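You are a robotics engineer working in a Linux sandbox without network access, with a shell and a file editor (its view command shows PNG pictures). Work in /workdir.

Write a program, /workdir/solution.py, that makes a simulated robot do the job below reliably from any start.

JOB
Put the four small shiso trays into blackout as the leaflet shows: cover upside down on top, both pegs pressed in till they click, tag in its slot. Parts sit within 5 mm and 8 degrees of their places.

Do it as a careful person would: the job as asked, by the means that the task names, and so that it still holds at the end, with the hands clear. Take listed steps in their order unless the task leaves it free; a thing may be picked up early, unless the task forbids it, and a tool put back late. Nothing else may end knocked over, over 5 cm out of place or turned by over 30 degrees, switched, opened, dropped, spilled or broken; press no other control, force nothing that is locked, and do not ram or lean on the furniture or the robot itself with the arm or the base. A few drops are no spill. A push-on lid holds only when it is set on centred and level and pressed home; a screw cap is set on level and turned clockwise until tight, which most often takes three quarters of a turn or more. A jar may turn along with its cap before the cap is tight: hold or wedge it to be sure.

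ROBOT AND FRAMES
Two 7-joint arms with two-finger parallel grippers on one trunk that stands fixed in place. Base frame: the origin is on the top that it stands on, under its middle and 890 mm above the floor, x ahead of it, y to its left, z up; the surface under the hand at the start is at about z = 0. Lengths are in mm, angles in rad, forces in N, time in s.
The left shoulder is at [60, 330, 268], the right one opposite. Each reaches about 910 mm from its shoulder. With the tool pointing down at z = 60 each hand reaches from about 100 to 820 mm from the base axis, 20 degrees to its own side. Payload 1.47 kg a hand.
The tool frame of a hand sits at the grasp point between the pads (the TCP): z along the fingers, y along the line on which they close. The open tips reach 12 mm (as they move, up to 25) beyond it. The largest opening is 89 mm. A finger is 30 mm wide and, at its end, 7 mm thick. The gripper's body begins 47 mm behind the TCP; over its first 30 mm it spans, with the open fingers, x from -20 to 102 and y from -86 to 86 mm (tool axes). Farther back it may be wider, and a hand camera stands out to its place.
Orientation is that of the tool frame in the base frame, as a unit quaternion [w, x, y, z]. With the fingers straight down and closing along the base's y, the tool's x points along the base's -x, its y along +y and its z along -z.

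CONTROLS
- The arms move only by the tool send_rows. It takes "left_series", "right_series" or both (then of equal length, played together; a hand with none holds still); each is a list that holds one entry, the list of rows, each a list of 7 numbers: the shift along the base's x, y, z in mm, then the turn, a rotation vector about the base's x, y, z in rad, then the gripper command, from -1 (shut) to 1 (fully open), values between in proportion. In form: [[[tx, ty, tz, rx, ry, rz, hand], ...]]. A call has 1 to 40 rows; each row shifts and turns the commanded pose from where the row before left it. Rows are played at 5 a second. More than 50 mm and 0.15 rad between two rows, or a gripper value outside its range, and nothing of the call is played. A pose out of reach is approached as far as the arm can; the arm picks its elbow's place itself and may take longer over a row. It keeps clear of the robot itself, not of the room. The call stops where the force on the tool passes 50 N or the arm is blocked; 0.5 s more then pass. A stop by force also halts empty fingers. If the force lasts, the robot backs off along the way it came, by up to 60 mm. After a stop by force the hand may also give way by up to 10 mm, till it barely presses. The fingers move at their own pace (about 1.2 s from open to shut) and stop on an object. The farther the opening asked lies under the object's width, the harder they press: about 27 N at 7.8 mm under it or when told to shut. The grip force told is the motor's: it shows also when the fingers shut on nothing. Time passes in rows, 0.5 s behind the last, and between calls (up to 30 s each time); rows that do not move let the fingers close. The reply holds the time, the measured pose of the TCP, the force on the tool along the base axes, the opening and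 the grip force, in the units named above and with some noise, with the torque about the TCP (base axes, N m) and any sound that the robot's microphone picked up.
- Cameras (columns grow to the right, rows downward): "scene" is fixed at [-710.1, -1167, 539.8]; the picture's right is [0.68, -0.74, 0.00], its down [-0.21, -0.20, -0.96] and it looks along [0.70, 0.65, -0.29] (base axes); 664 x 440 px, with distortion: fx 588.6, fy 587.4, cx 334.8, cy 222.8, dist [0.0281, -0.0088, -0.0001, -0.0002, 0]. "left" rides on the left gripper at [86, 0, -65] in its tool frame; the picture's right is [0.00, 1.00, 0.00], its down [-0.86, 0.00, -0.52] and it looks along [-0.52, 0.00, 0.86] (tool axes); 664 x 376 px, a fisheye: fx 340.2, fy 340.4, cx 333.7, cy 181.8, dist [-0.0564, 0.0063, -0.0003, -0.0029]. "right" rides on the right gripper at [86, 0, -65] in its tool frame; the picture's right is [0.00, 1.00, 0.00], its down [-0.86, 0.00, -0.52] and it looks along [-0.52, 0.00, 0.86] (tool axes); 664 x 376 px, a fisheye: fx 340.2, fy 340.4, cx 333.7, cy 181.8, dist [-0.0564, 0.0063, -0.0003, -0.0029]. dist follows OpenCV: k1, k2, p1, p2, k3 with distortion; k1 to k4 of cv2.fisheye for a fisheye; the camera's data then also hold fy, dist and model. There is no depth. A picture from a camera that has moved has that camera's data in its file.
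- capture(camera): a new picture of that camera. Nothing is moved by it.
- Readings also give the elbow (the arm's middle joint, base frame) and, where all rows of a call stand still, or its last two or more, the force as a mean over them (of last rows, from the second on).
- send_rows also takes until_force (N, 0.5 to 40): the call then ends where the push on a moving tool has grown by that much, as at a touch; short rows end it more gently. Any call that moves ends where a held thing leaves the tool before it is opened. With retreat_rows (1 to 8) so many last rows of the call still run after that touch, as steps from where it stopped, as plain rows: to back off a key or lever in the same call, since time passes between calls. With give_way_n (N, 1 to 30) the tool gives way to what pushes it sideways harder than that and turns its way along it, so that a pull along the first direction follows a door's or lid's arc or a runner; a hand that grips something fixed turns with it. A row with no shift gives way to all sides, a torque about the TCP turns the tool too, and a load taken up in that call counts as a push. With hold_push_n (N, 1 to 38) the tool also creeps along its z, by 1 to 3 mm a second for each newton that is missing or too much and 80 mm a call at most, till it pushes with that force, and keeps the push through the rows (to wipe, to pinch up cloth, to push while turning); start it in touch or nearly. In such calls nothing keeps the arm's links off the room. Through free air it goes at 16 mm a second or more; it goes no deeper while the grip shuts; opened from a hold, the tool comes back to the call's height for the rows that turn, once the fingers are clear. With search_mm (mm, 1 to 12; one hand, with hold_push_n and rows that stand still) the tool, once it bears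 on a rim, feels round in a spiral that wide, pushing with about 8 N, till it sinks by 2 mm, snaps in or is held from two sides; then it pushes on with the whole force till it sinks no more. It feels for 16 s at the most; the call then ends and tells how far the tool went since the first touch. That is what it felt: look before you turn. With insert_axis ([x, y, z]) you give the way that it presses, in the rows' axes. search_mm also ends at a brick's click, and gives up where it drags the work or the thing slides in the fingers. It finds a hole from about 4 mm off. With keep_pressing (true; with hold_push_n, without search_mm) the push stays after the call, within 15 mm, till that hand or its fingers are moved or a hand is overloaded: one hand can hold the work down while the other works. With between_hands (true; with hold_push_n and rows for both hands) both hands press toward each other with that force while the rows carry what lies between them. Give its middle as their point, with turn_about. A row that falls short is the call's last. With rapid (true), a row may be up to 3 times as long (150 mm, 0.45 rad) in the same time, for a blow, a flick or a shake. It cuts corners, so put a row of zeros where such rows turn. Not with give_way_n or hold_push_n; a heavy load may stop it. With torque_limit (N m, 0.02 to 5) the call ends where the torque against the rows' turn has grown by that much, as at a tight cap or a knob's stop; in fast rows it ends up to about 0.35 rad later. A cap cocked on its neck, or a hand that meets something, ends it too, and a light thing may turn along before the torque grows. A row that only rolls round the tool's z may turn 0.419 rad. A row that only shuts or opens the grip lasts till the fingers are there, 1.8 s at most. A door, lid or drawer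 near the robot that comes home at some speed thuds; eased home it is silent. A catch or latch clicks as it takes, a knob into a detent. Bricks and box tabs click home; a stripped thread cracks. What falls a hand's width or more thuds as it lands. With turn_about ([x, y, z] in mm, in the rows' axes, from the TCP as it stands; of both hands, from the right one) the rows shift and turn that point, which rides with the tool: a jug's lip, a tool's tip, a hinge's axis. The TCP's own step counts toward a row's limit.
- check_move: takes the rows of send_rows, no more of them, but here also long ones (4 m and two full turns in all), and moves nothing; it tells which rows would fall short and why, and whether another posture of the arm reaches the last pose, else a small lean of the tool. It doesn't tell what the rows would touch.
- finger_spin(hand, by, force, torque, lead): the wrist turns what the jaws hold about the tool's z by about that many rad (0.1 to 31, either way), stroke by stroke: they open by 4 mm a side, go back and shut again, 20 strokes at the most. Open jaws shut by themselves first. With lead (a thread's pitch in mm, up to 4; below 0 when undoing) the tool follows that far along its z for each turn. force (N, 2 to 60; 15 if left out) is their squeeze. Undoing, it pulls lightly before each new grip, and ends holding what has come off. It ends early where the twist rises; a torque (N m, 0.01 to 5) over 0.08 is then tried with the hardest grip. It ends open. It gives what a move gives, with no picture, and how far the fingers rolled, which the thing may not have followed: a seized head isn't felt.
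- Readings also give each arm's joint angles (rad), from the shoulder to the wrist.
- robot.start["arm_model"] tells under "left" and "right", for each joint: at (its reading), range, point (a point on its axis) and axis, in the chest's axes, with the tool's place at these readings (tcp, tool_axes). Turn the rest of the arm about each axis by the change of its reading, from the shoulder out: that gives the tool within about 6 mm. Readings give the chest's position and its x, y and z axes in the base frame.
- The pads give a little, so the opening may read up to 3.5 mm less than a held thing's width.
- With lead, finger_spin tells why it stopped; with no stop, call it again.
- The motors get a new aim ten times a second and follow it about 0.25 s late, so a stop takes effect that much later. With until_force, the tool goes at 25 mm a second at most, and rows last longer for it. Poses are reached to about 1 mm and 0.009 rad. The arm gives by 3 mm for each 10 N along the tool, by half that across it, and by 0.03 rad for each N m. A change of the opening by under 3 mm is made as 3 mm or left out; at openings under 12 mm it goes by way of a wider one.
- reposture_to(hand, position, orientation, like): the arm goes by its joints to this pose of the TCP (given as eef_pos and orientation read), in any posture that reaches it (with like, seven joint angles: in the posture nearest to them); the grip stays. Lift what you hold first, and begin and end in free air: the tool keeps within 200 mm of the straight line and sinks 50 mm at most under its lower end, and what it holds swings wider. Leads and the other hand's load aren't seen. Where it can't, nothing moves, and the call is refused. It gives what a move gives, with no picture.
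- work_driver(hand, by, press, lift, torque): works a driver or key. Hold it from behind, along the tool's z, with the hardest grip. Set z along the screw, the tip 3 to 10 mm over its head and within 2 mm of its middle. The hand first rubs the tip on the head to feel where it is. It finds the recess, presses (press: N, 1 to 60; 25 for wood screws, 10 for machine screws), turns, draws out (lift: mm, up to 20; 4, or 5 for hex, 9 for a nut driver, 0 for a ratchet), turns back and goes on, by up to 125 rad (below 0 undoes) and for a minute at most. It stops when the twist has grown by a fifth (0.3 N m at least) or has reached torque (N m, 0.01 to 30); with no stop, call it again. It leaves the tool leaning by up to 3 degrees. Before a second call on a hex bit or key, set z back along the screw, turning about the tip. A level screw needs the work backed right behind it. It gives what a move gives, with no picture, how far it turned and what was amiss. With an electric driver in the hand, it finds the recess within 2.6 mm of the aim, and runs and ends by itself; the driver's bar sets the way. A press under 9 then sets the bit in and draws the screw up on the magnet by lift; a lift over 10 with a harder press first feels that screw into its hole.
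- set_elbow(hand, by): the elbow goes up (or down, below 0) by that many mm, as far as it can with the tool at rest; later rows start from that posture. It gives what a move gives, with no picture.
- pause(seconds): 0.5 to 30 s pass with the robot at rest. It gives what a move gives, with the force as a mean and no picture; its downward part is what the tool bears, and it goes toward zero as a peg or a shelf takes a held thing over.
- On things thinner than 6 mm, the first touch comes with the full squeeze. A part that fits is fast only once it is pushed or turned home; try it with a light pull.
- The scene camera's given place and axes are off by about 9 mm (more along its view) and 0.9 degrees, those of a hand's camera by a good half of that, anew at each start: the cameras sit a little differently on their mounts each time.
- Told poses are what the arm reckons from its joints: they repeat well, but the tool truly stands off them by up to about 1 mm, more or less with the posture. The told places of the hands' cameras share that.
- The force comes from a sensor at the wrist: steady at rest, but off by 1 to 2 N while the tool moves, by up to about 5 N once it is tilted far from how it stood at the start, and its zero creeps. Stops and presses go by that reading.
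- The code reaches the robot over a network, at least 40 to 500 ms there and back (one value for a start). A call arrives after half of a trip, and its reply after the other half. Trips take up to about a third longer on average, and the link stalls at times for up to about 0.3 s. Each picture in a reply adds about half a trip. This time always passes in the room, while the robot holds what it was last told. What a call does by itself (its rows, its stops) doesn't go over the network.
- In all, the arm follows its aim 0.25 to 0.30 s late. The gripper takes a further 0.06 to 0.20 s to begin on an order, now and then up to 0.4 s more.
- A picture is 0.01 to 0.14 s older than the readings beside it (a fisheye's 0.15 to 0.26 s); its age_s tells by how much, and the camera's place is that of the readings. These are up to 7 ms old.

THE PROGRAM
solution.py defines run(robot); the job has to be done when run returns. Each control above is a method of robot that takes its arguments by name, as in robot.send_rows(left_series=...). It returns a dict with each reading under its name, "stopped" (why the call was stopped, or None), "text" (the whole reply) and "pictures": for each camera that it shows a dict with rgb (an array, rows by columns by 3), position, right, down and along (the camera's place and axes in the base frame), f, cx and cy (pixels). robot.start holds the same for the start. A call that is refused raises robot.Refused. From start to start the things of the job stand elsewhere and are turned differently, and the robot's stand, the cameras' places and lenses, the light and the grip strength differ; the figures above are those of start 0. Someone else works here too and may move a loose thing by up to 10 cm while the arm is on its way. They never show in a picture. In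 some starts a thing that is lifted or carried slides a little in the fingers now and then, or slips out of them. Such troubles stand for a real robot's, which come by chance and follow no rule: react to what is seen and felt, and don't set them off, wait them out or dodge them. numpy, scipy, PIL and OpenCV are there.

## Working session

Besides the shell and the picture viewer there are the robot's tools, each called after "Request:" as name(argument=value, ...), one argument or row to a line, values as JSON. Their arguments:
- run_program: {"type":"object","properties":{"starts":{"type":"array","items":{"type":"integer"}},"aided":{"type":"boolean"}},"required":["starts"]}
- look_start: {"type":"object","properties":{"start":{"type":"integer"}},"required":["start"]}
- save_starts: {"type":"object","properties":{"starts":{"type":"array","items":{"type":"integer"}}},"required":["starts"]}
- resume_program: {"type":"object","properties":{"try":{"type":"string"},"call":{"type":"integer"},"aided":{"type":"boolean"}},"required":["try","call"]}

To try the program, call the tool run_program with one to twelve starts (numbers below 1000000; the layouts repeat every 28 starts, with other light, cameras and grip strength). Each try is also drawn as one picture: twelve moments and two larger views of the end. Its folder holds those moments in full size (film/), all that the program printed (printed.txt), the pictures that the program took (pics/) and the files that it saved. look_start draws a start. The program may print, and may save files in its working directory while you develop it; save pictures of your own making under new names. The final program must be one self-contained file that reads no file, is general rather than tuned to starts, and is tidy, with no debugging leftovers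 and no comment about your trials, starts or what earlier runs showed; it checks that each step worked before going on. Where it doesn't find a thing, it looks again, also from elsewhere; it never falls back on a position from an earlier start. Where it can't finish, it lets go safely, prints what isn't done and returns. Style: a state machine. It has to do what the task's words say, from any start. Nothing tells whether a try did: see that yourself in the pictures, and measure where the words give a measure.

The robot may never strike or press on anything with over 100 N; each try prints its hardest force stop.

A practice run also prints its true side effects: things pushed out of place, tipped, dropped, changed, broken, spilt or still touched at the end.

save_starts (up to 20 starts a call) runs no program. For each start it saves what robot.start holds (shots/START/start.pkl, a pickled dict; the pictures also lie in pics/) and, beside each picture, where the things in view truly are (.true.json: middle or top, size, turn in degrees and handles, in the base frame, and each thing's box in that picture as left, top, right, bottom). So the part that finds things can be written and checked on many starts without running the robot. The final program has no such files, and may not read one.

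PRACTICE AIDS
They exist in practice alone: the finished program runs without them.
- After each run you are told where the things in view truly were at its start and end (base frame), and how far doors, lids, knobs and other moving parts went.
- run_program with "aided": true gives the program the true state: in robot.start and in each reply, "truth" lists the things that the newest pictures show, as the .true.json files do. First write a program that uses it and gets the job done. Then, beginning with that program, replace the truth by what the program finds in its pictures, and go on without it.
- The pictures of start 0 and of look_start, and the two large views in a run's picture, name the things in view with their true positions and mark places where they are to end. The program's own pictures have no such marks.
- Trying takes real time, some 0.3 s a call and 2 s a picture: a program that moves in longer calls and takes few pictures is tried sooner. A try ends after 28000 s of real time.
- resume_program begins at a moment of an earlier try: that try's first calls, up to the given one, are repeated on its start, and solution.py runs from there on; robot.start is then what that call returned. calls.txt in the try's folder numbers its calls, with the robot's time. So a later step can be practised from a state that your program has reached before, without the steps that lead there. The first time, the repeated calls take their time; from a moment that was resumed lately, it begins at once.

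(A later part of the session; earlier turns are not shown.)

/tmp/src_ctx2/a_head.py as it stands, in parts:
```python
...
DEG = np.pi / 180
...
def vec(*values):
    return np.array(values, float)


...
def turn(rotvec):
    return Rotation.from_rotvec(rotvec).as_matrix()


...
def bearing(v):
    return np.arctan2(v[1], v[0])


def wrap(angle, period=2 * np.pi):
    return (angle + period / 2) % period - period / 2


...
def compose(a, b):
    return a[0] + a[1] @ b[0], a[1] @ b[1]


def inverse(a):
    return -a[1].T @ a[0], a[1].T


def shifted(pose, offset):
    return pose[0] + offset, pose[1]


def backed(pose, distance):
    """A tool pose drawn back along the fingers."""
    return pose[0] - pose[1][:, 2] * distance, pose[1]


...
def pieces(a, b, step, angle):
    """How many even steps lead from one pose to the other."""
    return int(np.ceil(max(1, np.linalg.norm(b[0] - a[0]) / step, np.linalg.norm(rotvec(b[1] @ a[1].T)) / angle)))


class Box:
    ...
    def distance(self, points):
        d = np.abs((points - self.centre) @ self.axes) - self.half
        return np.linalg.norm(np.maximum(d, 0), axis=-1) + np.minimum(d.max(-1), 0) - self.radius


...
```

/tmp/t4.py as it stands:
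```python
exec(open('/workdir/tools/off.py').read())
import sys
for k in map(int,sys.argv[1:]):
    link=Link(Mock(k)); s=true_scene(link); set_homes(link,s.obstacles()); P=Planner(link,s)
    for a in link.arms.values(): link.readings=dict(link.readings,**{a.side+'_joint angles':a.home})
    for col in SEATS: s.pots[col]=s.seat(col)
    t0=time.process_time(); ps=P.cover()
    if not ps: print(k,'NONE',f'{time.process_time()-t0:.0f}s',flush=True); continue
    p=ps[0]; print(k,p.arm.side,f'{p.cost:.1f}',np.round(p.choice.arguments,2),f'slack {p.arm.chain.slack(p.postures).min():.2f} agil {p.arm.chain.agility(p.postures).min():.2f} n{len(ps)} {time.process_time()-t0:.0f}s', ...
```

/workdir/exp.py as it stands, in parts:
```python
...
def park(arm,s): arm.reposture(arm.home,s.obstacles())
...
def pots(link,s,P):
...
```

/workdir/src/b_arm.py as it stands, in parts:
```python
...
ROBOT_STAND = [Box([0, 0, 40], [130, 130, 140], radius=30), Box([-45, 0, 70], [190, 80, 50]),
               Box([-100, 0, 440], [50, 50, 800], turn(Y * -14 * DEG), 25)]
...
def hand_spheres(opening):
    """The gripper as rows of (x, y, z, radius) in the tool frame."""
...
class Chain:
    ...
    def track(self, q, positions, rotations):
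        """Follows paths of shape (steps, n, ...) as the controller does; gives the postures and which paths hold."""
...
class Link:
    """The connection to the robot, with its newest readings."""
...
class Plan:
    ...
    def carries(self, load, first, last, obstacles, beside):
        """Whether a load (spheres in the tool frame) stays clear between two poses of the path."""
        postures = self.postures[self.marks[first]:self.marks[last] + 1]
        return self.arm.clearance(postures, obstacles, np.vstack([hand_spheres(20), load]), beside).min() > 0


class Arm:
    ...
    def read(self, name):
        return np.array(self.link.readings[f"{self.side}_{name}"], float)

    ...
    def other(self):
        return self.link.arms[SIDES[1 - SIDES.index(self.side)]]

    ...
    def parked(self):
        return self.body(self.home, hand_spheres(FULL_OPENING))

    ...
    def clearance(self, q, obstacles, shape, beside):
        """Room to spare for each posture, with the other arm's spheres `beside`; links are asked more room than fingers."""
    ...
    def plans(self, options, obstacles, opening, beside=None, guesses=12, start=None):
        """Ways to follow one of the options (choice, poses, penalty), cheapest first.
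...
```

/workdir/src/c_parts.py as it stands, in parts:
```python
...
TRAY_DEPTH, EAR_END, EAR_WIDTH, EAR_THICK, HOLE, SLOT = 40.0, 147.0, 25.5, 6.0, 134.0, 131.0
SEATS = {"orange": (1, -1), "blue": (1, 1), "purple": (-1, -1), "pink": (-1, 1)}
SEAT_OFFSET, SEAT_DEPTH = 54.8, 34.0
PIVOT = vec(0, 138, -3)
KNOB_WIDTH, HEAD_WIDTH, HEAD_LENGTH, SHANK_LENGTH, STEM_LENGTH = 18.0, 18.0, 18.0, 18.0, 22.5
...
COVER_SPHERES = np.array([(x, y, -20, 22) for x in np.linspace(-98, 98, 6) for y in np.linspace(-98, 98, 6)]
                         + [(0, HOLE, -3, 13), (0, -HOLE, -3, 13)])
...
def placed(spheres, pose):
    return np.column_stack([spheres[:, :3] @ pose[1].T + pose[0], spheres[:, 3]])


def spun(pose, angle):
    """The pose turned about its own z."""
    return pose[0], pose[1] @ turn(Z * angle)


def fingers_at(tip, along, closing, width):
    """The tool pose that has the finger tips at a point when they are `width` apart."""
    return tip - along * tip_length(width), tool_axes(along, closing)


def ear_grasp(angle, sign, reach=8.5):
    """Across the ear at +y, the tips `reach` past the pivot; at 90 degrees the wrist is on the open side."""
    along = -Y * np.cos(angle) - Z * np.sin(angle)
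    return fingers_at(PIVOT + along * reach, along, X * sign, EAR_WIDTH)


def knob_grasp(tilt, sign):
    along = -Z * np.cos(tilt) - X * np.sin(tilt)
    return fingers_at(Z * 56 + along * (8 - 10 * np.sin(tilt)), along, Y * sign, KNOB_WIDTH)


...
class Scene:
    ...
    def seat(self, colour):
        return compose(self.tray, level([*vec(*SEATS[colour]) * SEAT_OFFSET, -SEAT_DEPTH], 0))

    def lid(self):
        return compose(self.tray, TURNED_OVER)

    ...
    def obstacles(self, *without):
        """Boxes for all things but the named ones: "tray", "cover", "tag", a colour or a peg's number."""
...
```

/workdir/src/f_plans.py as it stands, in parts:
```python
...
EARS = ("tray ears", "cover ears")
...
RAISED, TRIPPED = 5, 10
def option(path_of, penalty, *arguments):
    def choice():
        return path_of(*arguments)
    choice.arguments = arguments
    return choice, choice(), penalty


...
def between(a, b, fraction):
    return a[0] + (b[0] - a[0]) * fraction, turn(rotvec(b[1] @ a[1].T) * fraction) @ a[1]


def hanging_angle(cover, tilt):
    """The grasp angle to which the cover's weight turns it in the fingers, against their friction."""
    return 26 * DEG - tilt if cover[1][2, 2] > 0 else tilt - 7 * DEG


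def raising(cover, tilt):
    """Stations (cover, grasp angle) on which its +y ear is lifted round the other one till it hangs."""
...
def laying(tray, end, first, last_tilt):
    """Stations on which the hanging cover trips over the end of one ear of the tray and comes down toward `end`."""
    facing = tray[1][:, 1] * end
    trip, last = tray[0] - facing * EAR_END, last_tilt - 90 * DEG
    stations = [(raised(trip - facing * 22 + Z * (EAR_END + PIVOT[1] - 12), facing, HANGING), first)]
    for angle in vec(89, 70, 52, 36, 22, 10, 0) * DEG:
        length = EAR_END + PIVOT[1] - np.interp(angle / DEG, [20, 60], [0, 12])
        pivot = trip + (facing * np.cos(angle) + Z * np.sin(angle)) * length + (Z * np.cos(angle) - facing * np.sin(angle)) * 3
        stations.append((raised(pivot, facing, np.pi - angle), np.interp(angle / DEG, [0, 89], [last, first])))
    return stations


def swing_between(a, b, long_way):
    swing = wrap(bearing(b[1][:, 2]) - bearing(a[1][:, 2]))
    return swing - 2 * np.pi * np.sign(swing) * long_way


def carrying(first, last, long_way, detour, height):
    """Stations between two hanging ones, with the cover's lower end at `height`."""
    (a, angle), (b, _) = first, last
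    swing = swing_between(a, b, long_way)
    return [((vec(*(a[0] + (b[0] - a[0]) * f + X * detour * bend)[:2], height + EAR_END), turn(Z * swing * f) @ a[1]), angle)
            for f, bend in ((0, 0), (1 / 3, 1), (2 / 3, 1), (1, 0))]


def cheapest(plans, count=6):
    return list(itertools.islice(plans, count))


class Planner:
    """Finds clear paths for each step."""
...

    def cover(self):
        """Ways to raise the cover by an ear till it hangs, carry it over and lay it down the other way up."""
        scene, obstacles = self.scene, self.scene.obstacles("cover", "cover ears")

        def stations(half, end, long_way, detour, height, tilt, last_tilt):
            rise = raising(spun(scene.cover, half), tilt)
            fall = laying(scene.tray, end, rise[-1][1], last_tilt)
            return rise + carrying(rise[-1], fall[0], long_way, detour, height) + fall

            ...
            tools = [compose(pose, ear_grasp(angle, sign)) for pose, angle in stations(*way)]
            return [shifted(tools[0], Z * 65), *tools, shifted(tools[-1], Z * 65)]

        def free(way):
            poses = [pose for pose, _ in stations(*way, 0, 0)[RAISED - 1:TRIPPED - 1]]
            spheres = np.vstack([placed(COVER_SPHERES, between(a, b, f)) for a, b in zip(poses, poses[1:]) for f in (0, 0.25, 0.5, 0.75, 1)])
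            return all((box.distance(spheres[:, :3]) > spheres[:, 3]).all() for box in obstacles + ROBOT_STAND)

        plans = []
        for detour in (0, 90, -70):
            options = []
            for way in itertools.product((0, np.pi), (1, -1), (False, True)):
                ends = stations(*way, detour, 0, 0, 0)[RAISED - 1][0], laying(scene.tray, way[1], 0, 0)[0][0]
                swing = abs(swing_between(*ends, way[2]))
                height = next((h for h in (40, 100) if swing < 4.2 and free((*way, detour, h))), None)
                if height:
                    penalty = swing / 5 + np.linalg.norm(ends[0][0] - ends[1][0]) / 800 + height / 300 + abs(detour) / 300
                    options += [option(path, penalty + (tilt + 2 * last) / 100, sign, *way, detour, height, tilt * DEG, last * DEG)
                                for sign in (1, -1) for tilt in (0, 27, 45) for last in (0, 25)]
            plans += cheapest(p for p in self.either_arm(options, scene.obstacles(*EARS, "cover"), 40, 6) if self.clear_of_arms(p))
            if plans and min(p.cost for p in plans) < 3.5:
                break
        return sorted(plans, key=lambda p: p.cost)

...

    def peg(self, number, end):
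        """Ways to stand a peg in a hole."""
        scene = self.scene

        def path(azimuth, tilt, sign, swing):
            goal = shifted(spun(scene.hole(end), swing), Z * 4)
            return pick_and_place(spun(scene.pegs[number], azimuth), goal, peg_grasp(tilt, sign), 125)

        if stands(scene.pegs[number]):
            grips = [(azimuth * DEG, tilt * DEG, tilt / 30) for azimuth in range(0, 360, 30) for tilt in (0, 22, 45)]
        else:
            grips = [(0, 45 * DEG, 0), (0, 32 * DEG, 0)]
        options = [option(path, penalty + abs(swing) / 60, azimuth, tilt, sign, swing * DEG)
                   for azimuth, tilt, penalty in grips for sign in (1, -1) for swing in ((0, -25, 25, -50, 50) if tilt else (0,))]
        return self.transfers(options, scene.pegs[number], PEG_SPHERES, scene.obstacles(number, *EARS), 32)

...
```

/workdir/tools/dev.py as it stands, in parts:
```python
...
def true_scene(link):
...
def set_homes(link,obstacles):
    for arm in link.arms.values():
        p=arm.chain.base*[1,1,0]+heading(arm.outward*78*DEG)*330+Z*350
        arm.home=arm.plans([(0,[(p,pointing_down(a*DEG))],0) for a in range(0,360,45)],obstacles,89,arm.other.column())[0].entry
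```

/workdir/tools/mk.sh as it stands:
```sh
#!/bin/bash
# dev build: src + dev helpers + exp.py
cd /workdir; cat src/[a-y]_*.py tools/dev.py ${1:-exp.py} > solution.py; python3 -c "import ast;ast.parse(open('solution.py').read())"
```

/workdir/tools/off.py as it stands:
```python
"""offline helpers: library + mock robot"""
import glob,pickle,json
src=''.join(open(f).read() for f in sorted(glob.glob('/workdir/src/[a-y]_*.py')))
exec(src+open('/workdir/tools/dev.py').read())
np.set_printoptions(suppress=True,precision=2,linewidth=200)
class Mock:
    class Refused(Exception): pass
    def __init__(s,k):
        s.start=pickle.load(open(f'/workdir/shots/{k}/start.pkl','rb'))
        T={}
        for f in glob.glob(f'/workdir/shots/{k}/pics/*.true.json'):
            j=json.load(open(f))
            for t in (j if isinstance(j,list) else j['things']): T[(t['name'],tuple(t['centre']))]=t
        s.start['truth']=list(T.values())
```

View /workdir/view/e.png

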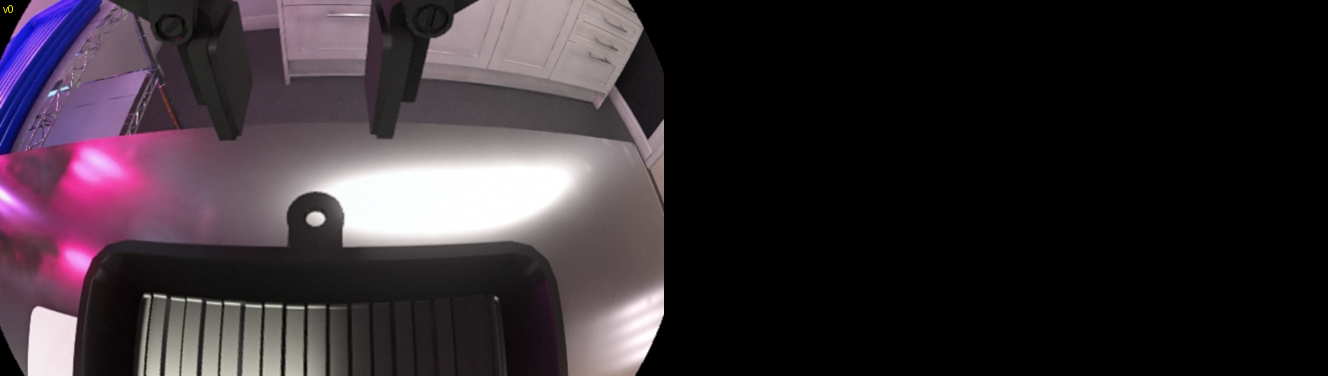

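```bash
cd /workdir; python3 - <<'E'
p='src/c_parts.py'; s=open(p).read()
a=s.index('def ear_grasp'); b=s.index('def knob_grasp')
s=s[:a]+'''def ear_grasp(angle, sign, reach=8.0):
    """Across the round ear at +y, off the middle of the pads so that the cover can turn from 35 to -90 degrees.

    At 0 the fingers point along the ear; at positive angles the wrist is on the open side."""
    along, across = -Y * np.cos(angle) - Z * np.sin(angle), Z * np.cos(angle) - Y * np.sin(angle)
    return fingers_at(PIVOT + along * reach + across * 6, along, X * sign, EAR_WIDTH)


'''+s[b:]
s=s.replace('PIVOT = vec(0, 138, -3)','PIVOT = vec(0, HOLE, -EAR_THICK / 2)')
open(p,'w').write(s)
p='src/f_plans.py'; s=open(p).read()
s=s.replace('''for sign in (1, -1) for tilt in (0, 27, 45) for last in (0, 25)]''','''for sign in (1, -1) for tilt in tilts for last in (0, 25)]''')
s=s.replace('''        plans = []
        for detour in (0, 90, -70):''','''        plans, tilts = [], (55, 65) if scene.cover[1][2, 2] > 0 else (0, 25)
        for detour in (0, 90, -70):''')
s=s.replace('penalty + (tilt + 2 * last) / 100','penalty + (tilt - tilts[0] + last) / 50')
open(p,'w').write(s)
E
export OMP_NUM_THREADS=1; (python3 /tmp/t4.py $(seq 0 2 27) > /tmp/o1 2>&1 & python3 /tmp/t4.py $(seq 1 2 27) > /tmp/o2 2>&1; wait); sort -n /tmp/o1 /tmp/o2; grep -n "capture" runs/018_start3/calls.txt | sed -n 11,14p
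```

```text
0 right 1.6 [-1.    0.   -1.    0.    0.   40.    0.96  0.  ] slack 0.62 agil 0.18 n6 0s
1 right 3.0 [ 1.    0.   -1.    0.   90.   40.    0.96  0.  ] slack 0.52 agil 0.14 n5 0s
2 right 4.4 [ 1.    3.14 -1.    0.   90.   40.    0.96  0.  ] slack 0.39 agil 0.11 n15 1s
3 right 2.1 [ 1.    3.14 -1.    0.    0.   40.    0.96  0.  ] slack 0.58 agil 0.23 n6 0s
4 NONE 1s
5 right 2.7 [-1.    3.14  1.    0.    0.   40.    0.96  0.  ] slack 0.46 agil 0.27 n6 0s
6 right 4.0 [ -1.     0.    -1.     0.    90.   100.     0.96   0.  ] slack 0.43 agil 0.35 n9 1s
7 NONE 1s
8 NONE 1s
9 right 3.3 [-1.    3.14 -1.    0.    0.   40.    0.96  0.  ] slack 0.30 agil 0.36 n1 0s
10 right 3.5 [-1.    0.   -1.    0.    0.   40.    1.13  0.  ] slack 0.10 agil 0.29 n3 0s
11 right 2.8 [ 1.    0.   -1.    0.    0.   40.    0.96  0.  ] slack 0.59 agil 0.14 n6 0s
12 NONE 1s
13 NONE 1s
14 NONE 0s
15 right 1.9 [-1.    0.   -1.    0.    0.   40.    0.96  0.  ] slack 0.30 agil 0.15 n6 0s
16 right 2.1 [-1.    0.    1.    0.    0.   40.    0.96  0.44] slack 0.67 agil 0.16 n6 0s
17 NONE 1s
18 right 4.1 [  1.     3.14   1.     0.   -70.   100.     0.96   0.  ] slack 0.07 agil 0.25 n3 1s
19 NONE 0s
20 right 2.2 [ 1.    0.   -1.    0.    0.   40.    0.96  0.44] slack 0.73 agil 0.23 n6 0s
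21 right 2.5 [-1.    3.14 -1.    0.    0.   40.    0.96  0.  ] slack 0.62 agil 0.27 n6 1s
22 right 2.8 [-1.    0.   -1.    0.    0.   40.    0.96  0.  ] slack 0.17 agil 0.21 n6 0s
23 right 2.9 [ 1.    3.14 -1.    0.   90.   40.    0.96  0.  ] slack 0.39 agil 0.27 n8 1s
24 right 3.0 [ 1.    0.   -1.    0.    0.   40.    0.96  0.  ] slack 0.65 agil 0.16 n6 0s
25 NONE 1s
26 right 4.6 [ 1.    0.    1.    0.   90.   40.    0.96  0.  ] slack 0.08 agil 0.21 n2 1s
27 right 3.3 [  1.     3.14  -1.     0.   -70.    40.     0.96   0.  ] slack 0.45 agil 0.23 n4 1s
68:68 126.2 s capture
75:75 136.9 s capture
81:81 146.0 s capture
86:86 159.3 s capture
```

```bash
cd /workdir; cat >> tools/exp_base.py <<'E'
def resumed(robot,k,pots=True,cover=False):
    link=Link(robot)
    st=pickle.loads(__import__('base64').b64decode(SCENES[k])); keep=link.readings
    link.readings=dict(keep,truth=st); s=true_scene(link); link.readings=keep
    set_homes(link,s.obstacles())
    for a in link.arms.values(): a.asked=a.opening
    if pots:
        for col in SEATS: s.pots[col]=s.seat(col)
    if cover: s.cover=s.lid()
    return link,s,Planner(link,s)
E
python3 - <<'E'
exec(open('/workdir/tools/off.py').read())
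import base64
S={k:base64.b64encode(pickle.dumps([{a:t[a] for a in ('name','centre','yaw','tilt','size')} for t in Mock(k).start['truth'] if 'centre' in t and 'tilt' in t])).decode() for k in (3,)}
open('/tmp/scenes.py','w').write(f'SCENES={S!r}\n')
E
cat > /tmp/e5.py <<'E'
def run(robot):
    link,s,P=resumed(robot,3)
    cover(link,s,P)
    for a in link.arms.values(): park(a,s)
E
cat tools/exp_base.py /tmp/scenes.py /tmp/e5.py > exp.py; tools/mk.sh; sed -n 72,77p runs/018_start3/calls.txt
```

```text
72 133.9 s send_rows
73 135.5 s send_rows
74 136.7 s pause
75 136.9 s capture
76 139.2 s reposture_to
77 140.6 s send_rows
```

Request:
resume_program(
  try="runs/018_start3",
  call=74,
  aided=true,
)

```text
start 3: the program ran to its end; ended at 205 s after 43 calls; force stops 0; side effects: none; picture: runs/020_start3/film.png
truly, at the start (base frame, mm): square watering tray middle [331.0, -180.0, 28.0], turned -90.0 degrees; small shiso tray middle [285.0, 215.0, 40.0], turned -76.0 degrees; small shiso tray middle [423.0, 55.0, 40.0], turned 0.0 degrees; small shiso tray middle [285.0, 55.0, 40.0], turned 91.0 degrees; small shiso tray middle [463.0, 320.0, 32.0], turned -106.0 degrees; square cover tray middle [276.0, -580.0, 28.0], turned 89.0 degrees; crop tag middle [187.0, 200.0, 37.0], turned -90.0 degrees; rim peg middle [187.0, 115.0, 29.0], turned -90.0 degrees; rim peg middle [187.0, 55.0, 29.0], turned -90.0 degrees; misting bottle trigger middle [269.0, 358.0, 184.0], turned to -0.0 degrees (shut 0.0, open 20.0); misting bottle middle [239.0, 363.0, 114.0], turned 170.0 degrees; tray work board middle [325.0, -200.0, 17.0], turned -90.0 degrees; blackout leaflet middle [600.0, -198.0, 133.0], turned -89.0 degrees
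truly, at the end (base frame, mm): square watering tray middle [331.0, -172.0, 28.0], turned -90.0 degrees; small shiso tray middle [394.0, -117.0, 46.0], turned -89.0 degrees; small shiso tray middle [285.0, -118.0, 46.0], turned 1.0 degrees; small shiso tray middle [395.0, -226.0, 46.0], turned 90.0 degrees; small shiso tray middle [286.0, -228.0, 46.0], turned -90.0 degrees; square cover tray middle [340.0, -181.0, 68.0], turned -90.0 degrees; crop tag middle [187.0, 200.0, 37.0], turned -90.0 degrees; rim peg middle [187.0, 115.0, 29.0], turned -90.0 degrees; rim peg middle [187.0, 55.0, 29.0], turned -90.0 degrees; misting bottle trigger middle [269.0, 358.0, 184.0], turned to -0.0 degrees (shut 0.0, open 20.0); misting bottle middle [239.0, 363.0, 114.0], turned 170.0 degrees
truly, parts that move: misting bottle trigger turns from 0 (shut) to 20 (open) degrees: -0 at the start, -0 to -0 on the way, -0 at the end
8, 0.36, 1.61, 1.19] []
   TRUE square cover tray [340.0, -367.0, 187.0] -39.0 90 [40.0, 335.0]
low False right 166.7 [340.1, -351.1, 334.9] None F [0.0, -0.4, -2.2] M [0.16, -0.01, -0.01] w 25.7 27.9 q [-0.23, -0.58, -0.17, 2.29, 0.36, 1.6, 1.19] []
k11 right 169.5 [339.6, -327.9, 335.0] None F [-0.7, -0.6, -1.9] M [0.09, -0.1, -0.06] w 25.7 28.2 q [-0.22, -0.62, -0.12, 2.33, 0.39, 1.58, 1.23] []
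   TRUE square cover tray [341.0, -345.0, 184.0] -53.0 91 [35.0, 332.0]
   TRUE square watering tray [331.0, -180.0, 28.0] -90.0 0 [8.0, 48.0]
k12 right 173.7 [340.3, -239.2, 319.3] None F [-0.5, -0.7, -1.6] M [0.06, -0.07, -0.04] w 25.7 27.8 q [-0.16, -0.7, 0.12, 2.41, 0.46, 1.46, 1.44] []
   TRUE square cover tray [340.0, -299.0, 181.0] -90.0 109 [35.0, 326.0]
   TRUE square watering tray [331.0, -180.0, 28.0] -90.0 0 [8.0, 48.0]
k13 right 177.8 [339.3, -161.6, 281.5] None F [-0.5, -0.7, -1.4] M [-0.03, 0.0, -0.04] w 25.7 27.8 q [-0.1, -0.68, 0.36, 2.47, 0.52, 1.3, 1.62] []
   TRUE square cover tray [339.0, -258.0, 168.0] -90.0 127 [39.0, 297.0]
   TRUE square watering tray [331.0, -180.0, 28.0] -90.0 0 [8.0, 48.0]
k14 right 181.8 [340.1, -103.2, 229.7] None F [-0.4, -3.2, -3.0] M [-0.03, -0.01, -0.05] w 25.7 28.2 q [-0.08, -0.55, 0.59, 2.48, 0.53, 1.11, 1.78] []
   TRUE square cover tray [340.0, -224.0, 146.0] -90.0 143 [42.0, 250.0]
   TRUE square watering tray [331.0, -177.0, 28.0] -90.0 0 [8.0, 48.0]
k15 right 185.6 [340.1, -64.1, 174.4] None F [-0.3, -3.9, -2.2] M [0.02, 0.0, -0.07] w 25.7 27.9 q [-0.12, -0.39, 0.81, 2.49, 0.48, 0.9, 1.94] []
   TRUE square cover tray [340.0, -198.0, 121.0] -90.0 157 [43.0, 198.0]
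   TRUE square watering tray [331.0, -172.0, 28.0] -90.0 0 [8.0, 48.0]
k16 right 189.3 [340.5, -45.6, 117.1] None F [0.2, -0.4, -1.0] M [0.07, 0.02, -0.01] w 25.7 27.4 q [-0.23, -0.15, 1.0, 2.49, 0.26, 0.72, 2.15] []
   TRUE square cover tray [340.0, -186.0, 93.0] -90.0 169 [46.0, 140.0]
   TRUE square watering tray [331.0, -172.0, 28.0] -90.0 0 [8.0, 48.0]
touch True [340.   -40.    68.06] right 193.2 [339.5, -40.4, 73.3] stopped in row 5 (right hand): the force on the tool changed by as much as was asked; the commanded pose now lies on the row's line, as far along as the tool got F [-0.2, 0.1, 0.3] M [-0.02, 0.0, -0.01] w 25.7 27.8 q [-0.25, 0.1, 1.04, 2.48, -0.15, 0.61, 2.48] []
   TRUE square cover tray [340.0, -181.0, 68.0] -90.0 180 [48.0, 88.0]
   TRUE square watering tray [331.0, -172.0, 28.0] -90.0 0 [8.0, 48.0]
tray [ 340. -180.   48.]
```

```bash
cd /workdir; cut -c1-120 runs/020_start3/printed.txt | grep -v "watering tray .331.0, -180.0"
```

```text
right (1, 3.141592653589793, -1, False, 0, 40, 0.9599310885968813, 0.0)
down False right 151.8 [273.5, -724.7, 59.6] None F [0.1, -0.6, -0.7] M [0.19, -0.01, 0.01] w 39.7 0.0 q [-0.86, 1.04, -
grip right 153.8 [273.5, -724.7, 59.6] None F [-0.2, -0.5, -0.6] M [0.18, -0.09, -0.08] w 25.7 27.7 q [-0.86, 1.04, -0.6
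hang right 161.0 [278.1, -419.7, 319.9] None F [0.0, -0.1, -2.2] M [0.12, -0.03, -0.01] w 25.7 28.0 q [-0.31, -0.65, -0.
   TRUE square cover tray [279.0, -435.0, 168.0] -5.0 90 [21.0, 316.0]
over right 165.1 [340.5, -351.9, 338.9] None F [-0.3, -0.1, -2.1] M [0.1, -0.06, -0.03] w 25.7 27.6 q [-0.23, -0.57, -0.
   TRUE square cover tray [340.0, -367.0, 187.0] -39.0 90 [40.0, 335.0]
low False right 166.7 [340.1, -351.1, 334.9] None F [0.0, -0.4, -2.2] M [0.16, -0.01, -0.01] w 25.7 27.9 q [-0.23, -0.58
k11 right 169.5 [339.6, -327.9, 335.0] None F [-0.7, -0.6, -1.9] M [0.09, -0.1, -0.06] w 25.7 28.2 q [-0.22, -0.62, -0.1
   TRUE square cover tray [341.0, -345.0, 184.0] -53.0 91 [35.0, 332.0]
k12 right 173.7 [340.3, -239.2, 319.3] None F [-0.5, -0.7, -1.6] M [0.06, -0.07, -0.04] w 25.7 27.8 q [-0.16, -0.7, 0.12
   TRUE square cover tray [340.0, -299.0, 181.0] -90.0 109 [35.0, 326.0]
k13 right 177.8 [339.3, -161.6, 281.5] None F [-0.5, -0.7, -1.4] M [-0.03, 0.0, -0.04] w 25.7 27.8 q [-0.1, -0.68, 0.36,
   TRUE square cover tray [339.0, -258.0, 168.0] -90.0 127 [39.0, 297.0]
k14 right 181.8 [340.1, -103.2, 229.7] None F [-0.4, -3.2, -3.0] M [-0.03, -0.01, -0.05] w 25.7 28.2 q [-0.08, -0.55, 0.
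   TRUE square cover tray [340.0, -224.0, 146.0] -90.0 143 [42.0, 250.0]
   TRUE square watering tray [331.0, -177.0, 28.0] -90.0 0 [8.0, 48.0]
k15 right 185.6 [340.1, -64.1, 174.4] None F [-0.3, -3.9, -2.2] M [0.02, 0.0, -0.07] w 25.7 27.9 q [-0.12, -0.39, 0.81, 
   TRUE square cover tray [340.0, -198.0, 121.0] -90.0 157 [43.0, 198.0]
   TRUE square watering tray [331.0, -172.0, 28.0] -90.0 0 [8.0, 48.0]
k16 right 189.3 [340.5, -45.6, 117.1] None F [0.2, -0.4, -1.0] M [0.07, 0.02, -0.01] w 25.7 27.4 q [-0.23, -0.15, 1.0, 2
   TRUE square cover tray [340.0, -186.0, 93.0] -90.0 169 [46.0, 140.0]
   TRUE square watering tray [331.0, -172.0, 28.0] -90.0 0 [8.0, 48.0]
touch True [340.   -40.    68.06] right 193.2 [339.5, -40.4, 73.3] stopped in row 5 (right hand): the force on the tool 
   TRUE square cover tray [340.0, -181.0, 68.0] -90.0 180 [48.0, 88.0]
   TRUE square watering tray [331.0, -172.0, 28.0] -90.0 0 [8.0, 48.0]
tray [ 340. -180.   48.]
```

```bash
cd /workdir
sed -i 's/PIVOT\[1\] - 12), facing/PIVOT[1] - 5), facing/; s/\[20, 60\], \[0, 12\]/[20, 60], [0, 5]/' src/f_plans.py
cat > /tmp/t5.py <<'E'
exec(open('/workdir/tools/off.py').read())
import sys
for k in map(int,sys.argv[1:]):
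    link=Link(Mock(k)); s=true_scene(link); set_homes(link,s.obstacles()); P=Planner(link,s)
    for a in link.arms.values(): link.readings=dict(link.readings,**{a.side+'_joint angles':a.home})
    for col in SEATS: s.pots[col]=s.seat(col)
    obs=s.obstacles(*EARS,'cover'); out=[]
    def tl(st,sign): return [compose(p,ear_grasp(a,sign)) for p,a in st]
    for arm in link.arms.values():
      for half in (0,np.pi):
        for sign in (1,-1):
            t=tl(raising(spun(s.cover,half),55*DEG),sign)
            r=[arm.plans([(0,pp,0)],obs,40,guesses=30) for pp in ([shifted(t[0],Z*65),t[0]],[shifted(t[0],Z*65),*t])]
            if r[0]: out.append(f'pick {arm.side[0]} h{half:.0f} s{sign} {t[0][0][:2].round()} {r[0][0].cost:.1f} '+(f'{r[1][0].cost:.1f}' if r[1] else 'X'))
      for end in (1,-1):
        for sign in (1,-1):
            t=tl(laying(s.tray,end,-29*DEG,0),sign)
            r=[arm.plans([(0,pp,0)],obs,40,guesses=30) for pp in (t[-1:],t)]
            if r[0]: out.append(f'lay {arm.side[0]} e{end} s{sign} {t[-1][0][:2].round()} {r[0][0].cost:.1f} '+(f'{r[1][0].cost:.1f}' if r[1] else 'X'))
    print(k,*out,sep='\n   ')
E
python3 /tmp/t5.py 4 7 8 12 13 14 17 19 25
```

```text
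4
   lay l e1 s1 [455. -47.] 0.5 1.4
   lay l e-1 s1 [178. -86.] 0.8 X
   lay l e-1 s-1 [178. -86.] 0.5 X
   pick r h0 s1 [ 170. -532.] 0.8 1.3
   pick r h0 s-1 [ 170. -532.] 1.0 1.4
   pick r h3 s1 [ 444. -438.] 1.6 1.9
   pick r h3 s-1 [ 444. -438.] 3.5 3.6
   lay r e1 s1 [455. -47.] 0.6 1.5
   lay r e-1 s1 [178. -86.] 1.1 2.6
   lay r e-1 s-1 [178. -86.] 1.1 2.7
7
   pick l h3 s-1 [ 305. -157.] 1.4 X
   lay l e1 s1 [127.  22.] 0.7 0.7
   lay l e1 s-1 [127.  22.] 0.7 0.9
   lay l e-1 s1 [399.  90.] 0.7 0.8
   lay l e-1 s-1 [399.  90.] 0.5 0.7
   pick r h0 s1 [ 269. -443.] 0.6 1.0
   pick r h0 s-1 [ 269. -443.] 0.8 1.1
   pick r h3 s-1 [ 305. -157.] 1.3 1.8
   lay r e1 s1 [127.  22.] 0.6 X
   lay r e1 s-1 [127.  22.] 0.6 X
   lay r e-1 s1 [399.  90.] 0.6 0.7
   lay r e-1 s-1 [399.  90.] 0.6 0.7
8
   pick l h3 s-1 [ 281. -463.] 1.5 X
   lay l e-1 s1 [333. -74.] 0.6 X
   lay l e-1 s-1 [333. -74.] 0.9 X
   pick r h3 s-1 [ 281. -463.] 1.4 X
   lay r e1 s1 [ 333. -354.] 0.9 1.1
   lay r e1 s-1 [ 333. -354.] 1.2 1.4
   lay r e-1 s1 [333. -74.] 0.8 0.8
   lay r e-1 s-1 [333. -74.] 0.5 0.6
12
   pick l h0 s-1 [ 339. -379.] 1.3 X
   lay l e1 s1 [ 107. -141.] 0.8 X
   lay l e1 s-1 [ 107. -141.] 0.6 X
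   lay l e-1 s1 [ 386. -117.] 0.6 0.7
   lay l e-1 s-1 [ 386. -117.] 0.8 1.0
   pick r h0 s-1 [ 339. -379.] 0.9 1.3
   pick r h3 s1 [ 241. -651.] 0.9 1.0
   pick r h3 s-1 [ 241. -651.] 0.6 0.7
   lay r e1 s-1 [ 107. -141.] 1.8 3.8
   lay r e-1 s1 [ 386. -117.] 0.5 1.3
   lay r e-1 s-1 [ 386. -117.] 0.6 1.5
13
   lay l e1 s1 [ 429. -158.] 0.9 X
   lay l e1 s-1 [ 429. -158.] 1.7 X
   lay l e-1 s1 [ 152. -202.] 0.9 X
   lay l e-1 s-1 [ 152. -202.] 0.7 X
   pick r h0 s1 [ 482. -567.] 1.4 1.6
   pick r h0 s-1 [ 482. -567.] 1.5 1.6
   pick r h3 s1 [ 202. -641.] 1.0 1.1
   pick r h3 s-1 [ 202. -641.] 0.5 0.8
   lay r e1 s1 [ 429. -158.] 0.8 1.9
   lay r e1 s-1 [ 429. -158.] 1.2 2.7
14
   lay l e1 s1 [ 340. -270.] 1.6 1.5
   lay l e1 s-1 [ 340. -270.] 1.3 1.0
   lay l e-1 s1 [340.  10.] 0.5 X
   lay l e-1 s-1 [340.  10.] 0.9 X
   lay r e1 s1 [ 340. -270.] 0.8 1.0
   lay r e1 s-1 [ 340. -270.] 1.1 1.3
   lay r e-1 s1 [340.  10.] 0.9 0.9
   lay r e-1 s-1 [340.  10.] 0.5 0.5
17
   pick l h0 s1 [388. -83.] 1.9 2.3
   pick l h0 s-1 [388. -83.] 2.3 1.9
   lay l e1 s1 [426. 270.] 1.4 2.4
   lay l e1 s-1 [426. 270.] 0.5 2.3
   pick r h0 s1 [388. -83.] 1.0 1.1
   pick r h0 s-1 [388. -83.] 1.6 0.9
   lay r e1 s1 [426. 270.] 1.7 X
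   lay r e1 s-1 [426. 270.] 1.6 X
19
   pick l h0 s-1 [ 376. -115.] 1.7 1.7
   lay l e1 s1 [335.  82.] 0.6 0.6
   lay l e1 s-1 [335.  82.] 0.6 0.8
   lay l e-1 s1 [335. 362.] 1.0 1.1
   lay l e-1 s-1 [335. 362.] 0.9 1.1
   pick r h0 s-1 [ 376. -115.] 0.8 1.3
   lay r e1 s1 [335.  82.] 0.5 X
   lay r e1 s-1 [335.  82.] 0.8 X
25
   pick l h0 s1 [ 105. -139.] 1.4 X
   pick l h0 s-1 [ 105. -139.] 1.0 X
   lay l e1 s1 [340.  80.] 0.6 0.6
   lay l e1 s-1 [340.  80.] 0.6 0.8
   lay l e-1 s1 [340. 360.] 1.0 1.0
   lay l e-1 s-1 [340. 360.] 0.8 1.0
   pick r h0 s1 [ 105. -139.] 1.9 3.1
   pick r h0 s-1 [ 105. -139.] 2.9 2.8
   lay r e1 s1 [340.  80.] 0.5 X
   lay r e1 s-1 [340.  80.] 0.8 X
```

```bash
cd /workdir; python3 - <<'E'
p='src/f_plans.py'; s=open(p).read()
a=s.index('def swing_between'); b=s.index('def cheapest(')
s=s[:a]+'''def swing_between(a, b, long_way):
    swing = wrap(bearing(b[1][:, 2]) - bearing(a[1][:, 2]))
    return swing - 2 * np.pi * np.sign(swing) * long_way


def carrying(first, last, long_way, bends, height):
    """Stations between two hanging ones, with the cover's lower end at `height`.

    `bends` has two rows (x, y, turn) by which the way leaves the straight one."""
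    (a, angle), (b, _) = first, last
    swing = swing_between(a, b, long_way)
    return [((vec(*(a[0] + (b[0] - a[0]) * f)[:2] + bend[:2], height + EAR_END), turn(Z * (swing * f + bend[2])) @ a[1]), angle)
            for f, bend in zip((0, 1 / 3, 2 / 3, 1), np.pad(bends, ((1, 1), (0, 0))))]


'''+s[b:]
a=s.index('    def cover(self)'); b=s.index('    def peg(')
s=s[:a]+'''    def cover(self, rounds=12):
        """Ways to raise the cover by an ear till it hangs, carry it over and lay it down the other way up."""
        scene, rng = self.scene, self.link.rng
        obstacles, hindrances = scene.obstacles(*EARS, "cover"), scene.obstacles("cover", "cover ears") + ROBOT_STAND
        tilts = (55 * DEG, 65 * DEG) if scene.cover[1][2, 2] > 0 else (0, 25 * DEG)

        def stations(half, tilt, end, last_tilt, long_way, bends, height):
            rise = raising(spun(scene.cover, half), tilt)
            fall = laying(scene.tray, end, rise[-1][1], last_tilt)
            return rise + carrying(rise[-1], fall[0], long_way, bends, height) + fall

        def tools(some, sign):
            return [compose(pose, ear_grasp(angle, sign)) for pose, angle in some]

        def path(sign, *way):
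            poses = tools(stations(*way), sign)
            return [backed(poses[0], 60), *poses, shifted(poses[-1], Z * 65)]

        def free(poses):
            spheres = np.vstack([placed(COVER_SPHERES, between(a, b, f)) for a, b in zip(poses, poses[1:]) for f in np.linspace(0, 1, 5)])
            return all((box.distance(spheres[:, :3]) > spheres[:, 3]).all() for box in hindrances)

        ends = []
        for arm, sign in itertools.product(self.arms, (1, -1)):
            rises = [((half, tilt), tools(raising(spun(scene.cover, half), tilt), sign), 0) for half in (0, np.pi) for tilt in tilts]
            falls = [((end, tilt), tools(laying(scene.tray, end, hanging_angle(scene.cover, tilts[0]), tilt), sign), 0)
                     for end in (1, -1) for tilt in (0, 25 * DEG)]
            ends += [(arm, sign, *rise, *fall) for rise in {p.choice for p in arm.plans(rises, obstacles, 40, guesses=20)}
                     for fall in {p.choice for p in arm.plans(falls, obstacles, 40, guesses=20)}]
        plans = []
        for attempt in range(rounds if ends else 0):
            bends = rng.normal(0, 1, (2, 3)) * vec(70, 50, 0.4) * min(attempt, 1) + vec(30, 0, 0) * min(attempt, 1)
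            options = {arm: [] for arm in self.arms}
            for (arm, sign, *way), long_way in itertools.product(ends, (False, True)):
                for height in (40, 100):
                    poses = [pose for pose, _ in stations(*way, long_way, bends, height)[RAISED - 1:TRIPPED]]
                    swing = abs(swing_between(poses[0], poses[-1], long_way))
                    if swing < 4.8 and free(poses[:-1]):
                        length = sum(np.linalg.norm(a[0] - b[0]) for a, b in zip(poses, poses[1:]))
                        penalty = swing / 5 + length / 800 + (way[1] - tilts[0] + way[3]) * 1.2
                        options[arm].append(option(path, penalty, sign, *way, long_way, bends, height))
                        break
            for arm in self.arms:
                plans += cheapest(filter(self.clear_of_arms, arm.plans(options[arm], obstacles, 40)), 2)
            if plans and min(p.cost for p in plans) < 2.8 + 0.1 * attempt:
                break
        return sorted(plans, key=lambda p: p.cost)

    def clear_of_arms(self, plan):
        """Whether the hanging cover keeps away from both arms."""
        sign, _, tilt = plan.choice.arguments[:3]
        hung = placed(COVER_SPHERES, inverse(ear_grasp(hanging_angle(self.scene.cover, tilt), sign)))
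        return plan.carries(hung, RAISED, TRIPPED, [], plan.arm.other.parked())

'''+s[b:]
open(p,'w').write(s)
E
sed -i 's/np.round(p.choice.arguments,2)/[np.round(a,1).tolist() for a in p.choice.arguments]/' /tmp/t4.py
export OMP_NUM_THREADS=1; (python3 /tmp/t4.py $(seq 0 2 27) > /tmp/o1 2>&1 & python3 /tmp/t4.py $(seq 1 2 27) > /tmp/o2 2>&1; wait); sort -n /tmp/o1 /tmp/o2 | sed 's/\[\[.*\]\]//'
```

```text
                                                 ~~~~~~~~^^^^^
                                                 ~~~~~~~~^^^^^
    p=ps[0]; print(k,p.arm.side,f'{p.cost:.1f}',[np.round(a,1).tolist() for a in p.choice.arguments],f'slack {p.arm.chain.slack(p.postures).min():.2f} agil {p.arm.chain.agility(p.postures).min():.2f} n{len(ps)} {time.process_time()-t0:.0f}s',flush=True)
    p=ps[0]; print(k,p.arm.side,f'{p.cost:.1f}',[np.round(a,1).tolist() for a in p.choice.arguments],f'slack {p.arm.chain.slack(p.postures).min():.2f} agil {p.arm.chain.agility(p.postures).min():.2f} n{len(ps)} {time.process_time()-t0:.0f}s',flush=True)
    result = getattr(arr, method)(*args, **kwds)
    result = getattr(arr, method)(*args, **kwds)
    return _wrapfunc(a, 'round', decimals=decimals, out=out)
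    return _wrapfunc(a, 'round', decimals=decimals, out=out)
    return _wrapit(obj, method, *args, **kwds)
    return _wrapit(obj, method, *args, **kwds)
  File "/tmp/t4.py", line 9, in <module>
  File "/tmp/t4.py", line 9, in <module>
Traceback (most recent call last):
Traceback (most recent call last):
numpy._core._exceptions._UFuncOutputCastingError: Cannot cast ufunc 'multiply' output from dtype('float64') to dtype('bool') with casting rule 'same_kind'
numpy._core._exceptions._UFuncOutputCastingError: Cannot cast ufunc 'multiply' output from dtype('float64') to dtype('bool') with casting rule 'same_kind'
1 NONE 2s
```

```bash
cd /workdir; sed -i 's/np.round(a,1).tolist()/np.round(np.array(a,float),1).tolist()/' /tmp/t4.py
export OMP_NUM_THREADS=1; (python3 /tmp/t4.py $(seq 0 2 27) > /tmp/o1 2>&1 & python3 /tmp/t4.py $(seq 1 2 27) > /tmp/o2 2>&1; wait); sort -n /tmp/o1 /tmp/o2 | sed 's/\[\[.*\]\]//' | cut -c1-120
```

```text
0 right 1.7 [1.0, 0.0, 1.0, -1.0, 0.0, 0.0, , 40.0] slack 0.58 agil 0.13 n2 1s
1 NONE 2s
2 right 5.7 [1.0, 0.0, 1.0, 1.0, 0.0, 1.0, , 100.0] slack 0.07 agil 0.15 n3 4s
3 right 2.8 [-1.0, 3.1, 1.0, -1.0, 0.0, 0.0, , 40.0] slack 0.53 agil 0.16 n4 1s
4 NONE 1s
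5 right 3.9 [-1.0, 0.0, 1.0, -1.0, 0.0, 0.0, , 100.0] slack 0.14 agil 0.26 n24 5s
6 right 3.3 [-1.0, 0.0, 1.0, -1.0, 0.0, 0.0, , 100.0] slack 0.37 agil 0.17 n11 1s
7 NONE 3s
8 NONE 1s
9 right 3.0 [1.0, 3.1, 1.0, -1.0, 0.0, 0.0, , 40.0] slack 0.63 agil 0.28 n6 3s
10 right 2.7 [-1.0, 0.0, 1.0, -1.0, 0.0, 0.0, , 40.0] slack 0.18 agil 0.19 n6 2s
11 NONE 1s
12 right 4.8 [1.0, 3.1, 1.0, 1.0, 0.0, 0.0, , 100.0] slack 0.10 agil 0.22 n4 5s
13 NONE 3s
14 NONE 0s
15 right 2.3 [-1.0, 0.0, 1.0, -1.0, 0.0, 0.0, , 40.0] slack 0.29 agil 0.34 n2 1s
16 right 1.7 [1.0, 0.0, 1.0, 1.0, 0.0, 0.0, , 40.0] slack 0.68 agil 0.35 n2 1s
17 NONE 1s
18 right 4.0 [1.0, 3.1, 1.0, 1.0, 0.0, 0.0, , 40.0] slack 0.09 agil 0.26 n12 4s
19 NONE 1s
20 right 1.9 [1.0, 0.0, 1.0, -1.0, 0.0, 0.0, , 40.0] slack 0.25 agil 0.26 n2 1s
21 right 2.9 [-1.0, 0.0, 1.0, 1.0, 0.0, 0.0, , 100.0] slack 0.21 agil 0.23 n4 2s
22 right 2.6 [-1.0, 0.0, 1.0, -1.0, 0.0, 0.0, , 40.0] slack 0.17 agil 0.20 n2 1s
23 right 2.8 [1.0, 3.1, 1.0, -1.0, 0.0, 0.0, , 40.0] slack 0.78 agil 0.18 n4 2s
24 right 3.2 [-1.0, 3.1, 1.0, 1.0, 0.0, 0.0, , 100.0] slack 0.16 agil 0.23 n10 2s
25 NONE 0s
26 NONE 2s
27 right 2.9 [1.0, 3.1, 1.0, -1.0, 0.0, 0.0, , 40.0] slack 0.71 agil 0.23 n4 1s
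```

```bash
cd /workdir; cat > /tmp/t6.py <<'E'
exec(open('/workdir/tools/off.py').read())
import sys
for k in map(int,sys.argv[1:]):
    link=Link(Mock(k)); s=true_scene(link); set_homes(link,s.obstacles()); P=Planner(link,s)
    for a in link.arms.values(): link.readings=dict(link.readings,**{a.side+'_joint angles':a.home})
    for col in SEATS: s.pots[col]=s.seat(col)
    obs=s.obstacles(*EARS,'cover'); hin=s.obstacles('cover','cover ears')+ROBOT_STAND
    def tl(st,sign): return [compose(p,ear_grasp(a,sign)) for p,a in st]
    print('==',k)
    for arm in link.arms.values():
      for half,end,sign in itertools.product((0,np.pi),(1,-1),(1,-1)):
            rise=raising(spun(s.cover,half),55*DEG); fall=laying(s.tray,end,rise[-1][1],0)
            A=arm.plans([(0,tl(rise,sign),0)],obs,40,guesses=40); B=arm.plans([(0,tl(fall,sign),0)],obs,40,guesses=40)
            if not(A and B): continue
            for lw in (0,1):
                car=carrying(rise[-1],fall[0],lw,np.zeros((2,3)),100)
                sw=swing_between(rise[-1][0],fall[0][0],lw)
                if abs(sw)>4.8: continue
                poses=[p for p,_ in [rise[-1]]+car]
                sp=np.vstack([placed(COVER_SPHERES,between(a,b,f)) for a,b in zip(poses,poses[1:]) for f in np.linspace(0,1,5)])
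                d=[(b.distance(sp[:,:3])-sp[:,3]).min() for b in hin]; j=int(np.argmin(d))
                t=tl(rise+car+fall,sign)
                # track from best entry
                best=None
                for p in A[:12]:
                    pos=[];rot=[]
                    for a,b in zip(t,t[1:]):
                        n=pieces(a,b,40,.15)
                        for f in np.arange(1,n+1)/n: q=between(a,b,f); pos.append(q[0][None]); rot.append(q[1][None])
                    tr,g=arm.chain.track(p.entry[None],np.array(pos),np.array(rot)); tr=tr[:,0]
                    sl=np.minimum(tr-arm.chain.low,arm.chain.high-tr)
                    r=(sl.min(),g[0],np.unravel_index(sl.argmin(),sl.shape),len(tr),arm.clearance(tr,obs,hand_spheres(40),arm.other.parked()).min())
                    if best is None or r[0]>best[0]: best=r
                print(arm.side[0],f'h{half:.0f} e{end} s{sign} swing {sw/DEG:.0f} free {d[j]:.0f} {hin[j].centre.round()} slack {best[0]:.2f} ok {best[1]} at {best[2][0]}/{best[3]} J{best[2][1]+1} room {best[4]:.0f}')
E
OMP_NUM_THREADS=1 python3 /tmp/t6.py 1 4 7 13 19 26
```

```text
== 1
r h0 e1 s1 swing 112 free 23 [ 285. -125.   64.] slack 0.39 ok False at 47/48 J4 room 4
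r h0 e1 s1 swing -248 free 23 [ 285. -125.   64.] slack -1.25 ok True at 45/63 J7 room -95
r h0 e1 s-1 swing 112 free 23 [ 285. -125.   64.] slack -0.63 ok True at 47/48 J7 room 4
r h0 e1 s-1 swing -248 free 23 [ 285. -125.   64.] slack 0.29 ok True at 6/63 J6 room -20
r h0 e-1 s1 swing -68 free 25 [ 325. -200.    4.] slack 0.75 ok True at 36/42 J4 room -20
r h0 e-1 s-1 swing -68 free 25 [ 325. -200.    4.] slack 0.27 ok True at 0/42 J7 room 5
== 4
r h0 e1 s1 swing -11 free 13 [ 325. -100.    4.] slack 0.13 ok True at 27/45 J6 room -15
r h0 e-1 s1 swing 169 free -24 [ 547. -100.  133.] slack -0.88 ok False at 37/54 J6 room -68
r h0 e-1 s1 swing -191 free -22 [ 547. -100.  133.] slack -3.46 ok False at 38/57 J7 room 4
r h0 e-1 s-1 swing 169 free -24 [ 547. -100.  133.] slack -1.66 ok False at 40/54 J6 room -70
r h0 e-1 s-1 swing -191 free -22 [ 547. -100.  133.] slack -0.32 ok False at 39/57 J7 room -1
r h3 e1 s1 swing 169 free 14 [ 325. -100.    4.] slack 0.36 ok True at 46/54 J7 room 1
r h3 e1 s1 swing -191 free 14 [ 325. -100.    4.] slack -0.83 ok True at 56/57 J6 room -67
r h3 e-1 s1 swing -11 free 7 [ 547. -100.  133.] slack 0.08 ok False at 30/48 J4 room -25
r h3 e-1 s-1 swing -11 free 7 [ 547. -100.  133.] slack -2.07 ok False at 47/48 J4 room -88
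== 7
r h0 e-1 s1 swing -69 free 13 [313.  95.   4.] slack -0.06 ok True at 26/42 J7 room -89
r h0 e-1 s-1 swing -69 free 13 [313.  95.   4.] slack 0.42 ok True at 9/42 J4 room -33
r h3 e-1 s-1 swing 111 free 25 [ 0.  0. 40.] slack 0.55 ok False at 12/48 J4 room 3
r h3 e-1 s-1 swing -249 free 17 [ 0.  0. 40.] slack -1.10 ok True at 47/63 J7 room -70
== 13
r h0 e1 s1 swing 174 free 13 [ 325. -200.    4.] slack 0.54 ok True at 40/54 J4 room 4
r h0 e1 s1 swing -186 free 13 [ 325. -200.    4.] slack 0.04 ok True at 41/57 J2 room -57
r h0 e1 s-1 swing 174 free 13 [ 325. -200.    4.] slack 0.34 ok True at 0/54 J7 room 1
r h0 e1 s-1 swing -186 free 13 [ 325. -200.    4.] slack -0.72 ok True at 41/57 J7 room -69
r h3 e1 s1 swing -6 free 15 [ 325. -200.    4.] slack 0.07 ok True at 32/48 J2 room -10
r h3 e1 s-1 swing -6 free 15 [ 325. -200.    4.] slack 0.23 ok True at 32/48 J2 room 1
== 19
l h0 e1 s-1 swing 88 free -0 [ 0.  0. 40.] slack 0.57 ok True at 47/48 J4 room 1
l h0 e1 s-1 swing -272 free -0 [ 0.  0. 40.] slack -2.47 ok True at 48/66 J7 room -70
l h0 e-1 s-1 swing -92 free -0 [ 0.  0. 40.] slack -0.91 ok True at 44/45 J7 room 1
l h0 e-1 s-1 swing 268 free -0 [ 0.  0. 40.] slack 0.33 ok True at 65/66 J4 room -33
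== 26
r h0 e1 s1 swing 5 free 13 [ 324. -145.    4.] slack 0.09 ok True at 44/45 J4 room 4
r h0 e1 s-1 swing 5 free 13 [ 324. -145.    4.] slack 0.01 ok True at 44/45 J4 room 5
r h0 e-1 s1 swing -175 free 13 [ 324. -145.    4.] slack -0.57 ok True at 53/54 J2 room -68
r h0 e-1 s1 swing 185 free 13 [ 324. -145.    4.] slack 0.58 ok True at 47/57 J4 room 4
r h0 e-1 s-1 swing -175 free 13 [ 324. -145.    4.] slack -0.64 ok True at 53/54 J6 room -71
r h0 e-1 s-1 swing 185 free 13 [ 324. -145.    4.] slack -0.09 ok True at 41/57 J1 room -23
r h3 e1 s1 swing -175 free 1 [ 547. -100.  133.] slack -2.39 ok False at 46/54 J5 room -75
r h3 e1 s1 swing 185 free -23 [ 547. -100.  133.] slack -0.85 ok False at 39/57 J6 room -68
r h3 e-1 s1 swing 5 free 13 [ 324. -145.    4.] slack -0.10 ok True at 47/48 J5 room -15
r h3 e-1 s-1 swing 5 free 13 [ 324. -145.    4.] slack -0.12 ok True at 32/48 J7 room -31
```

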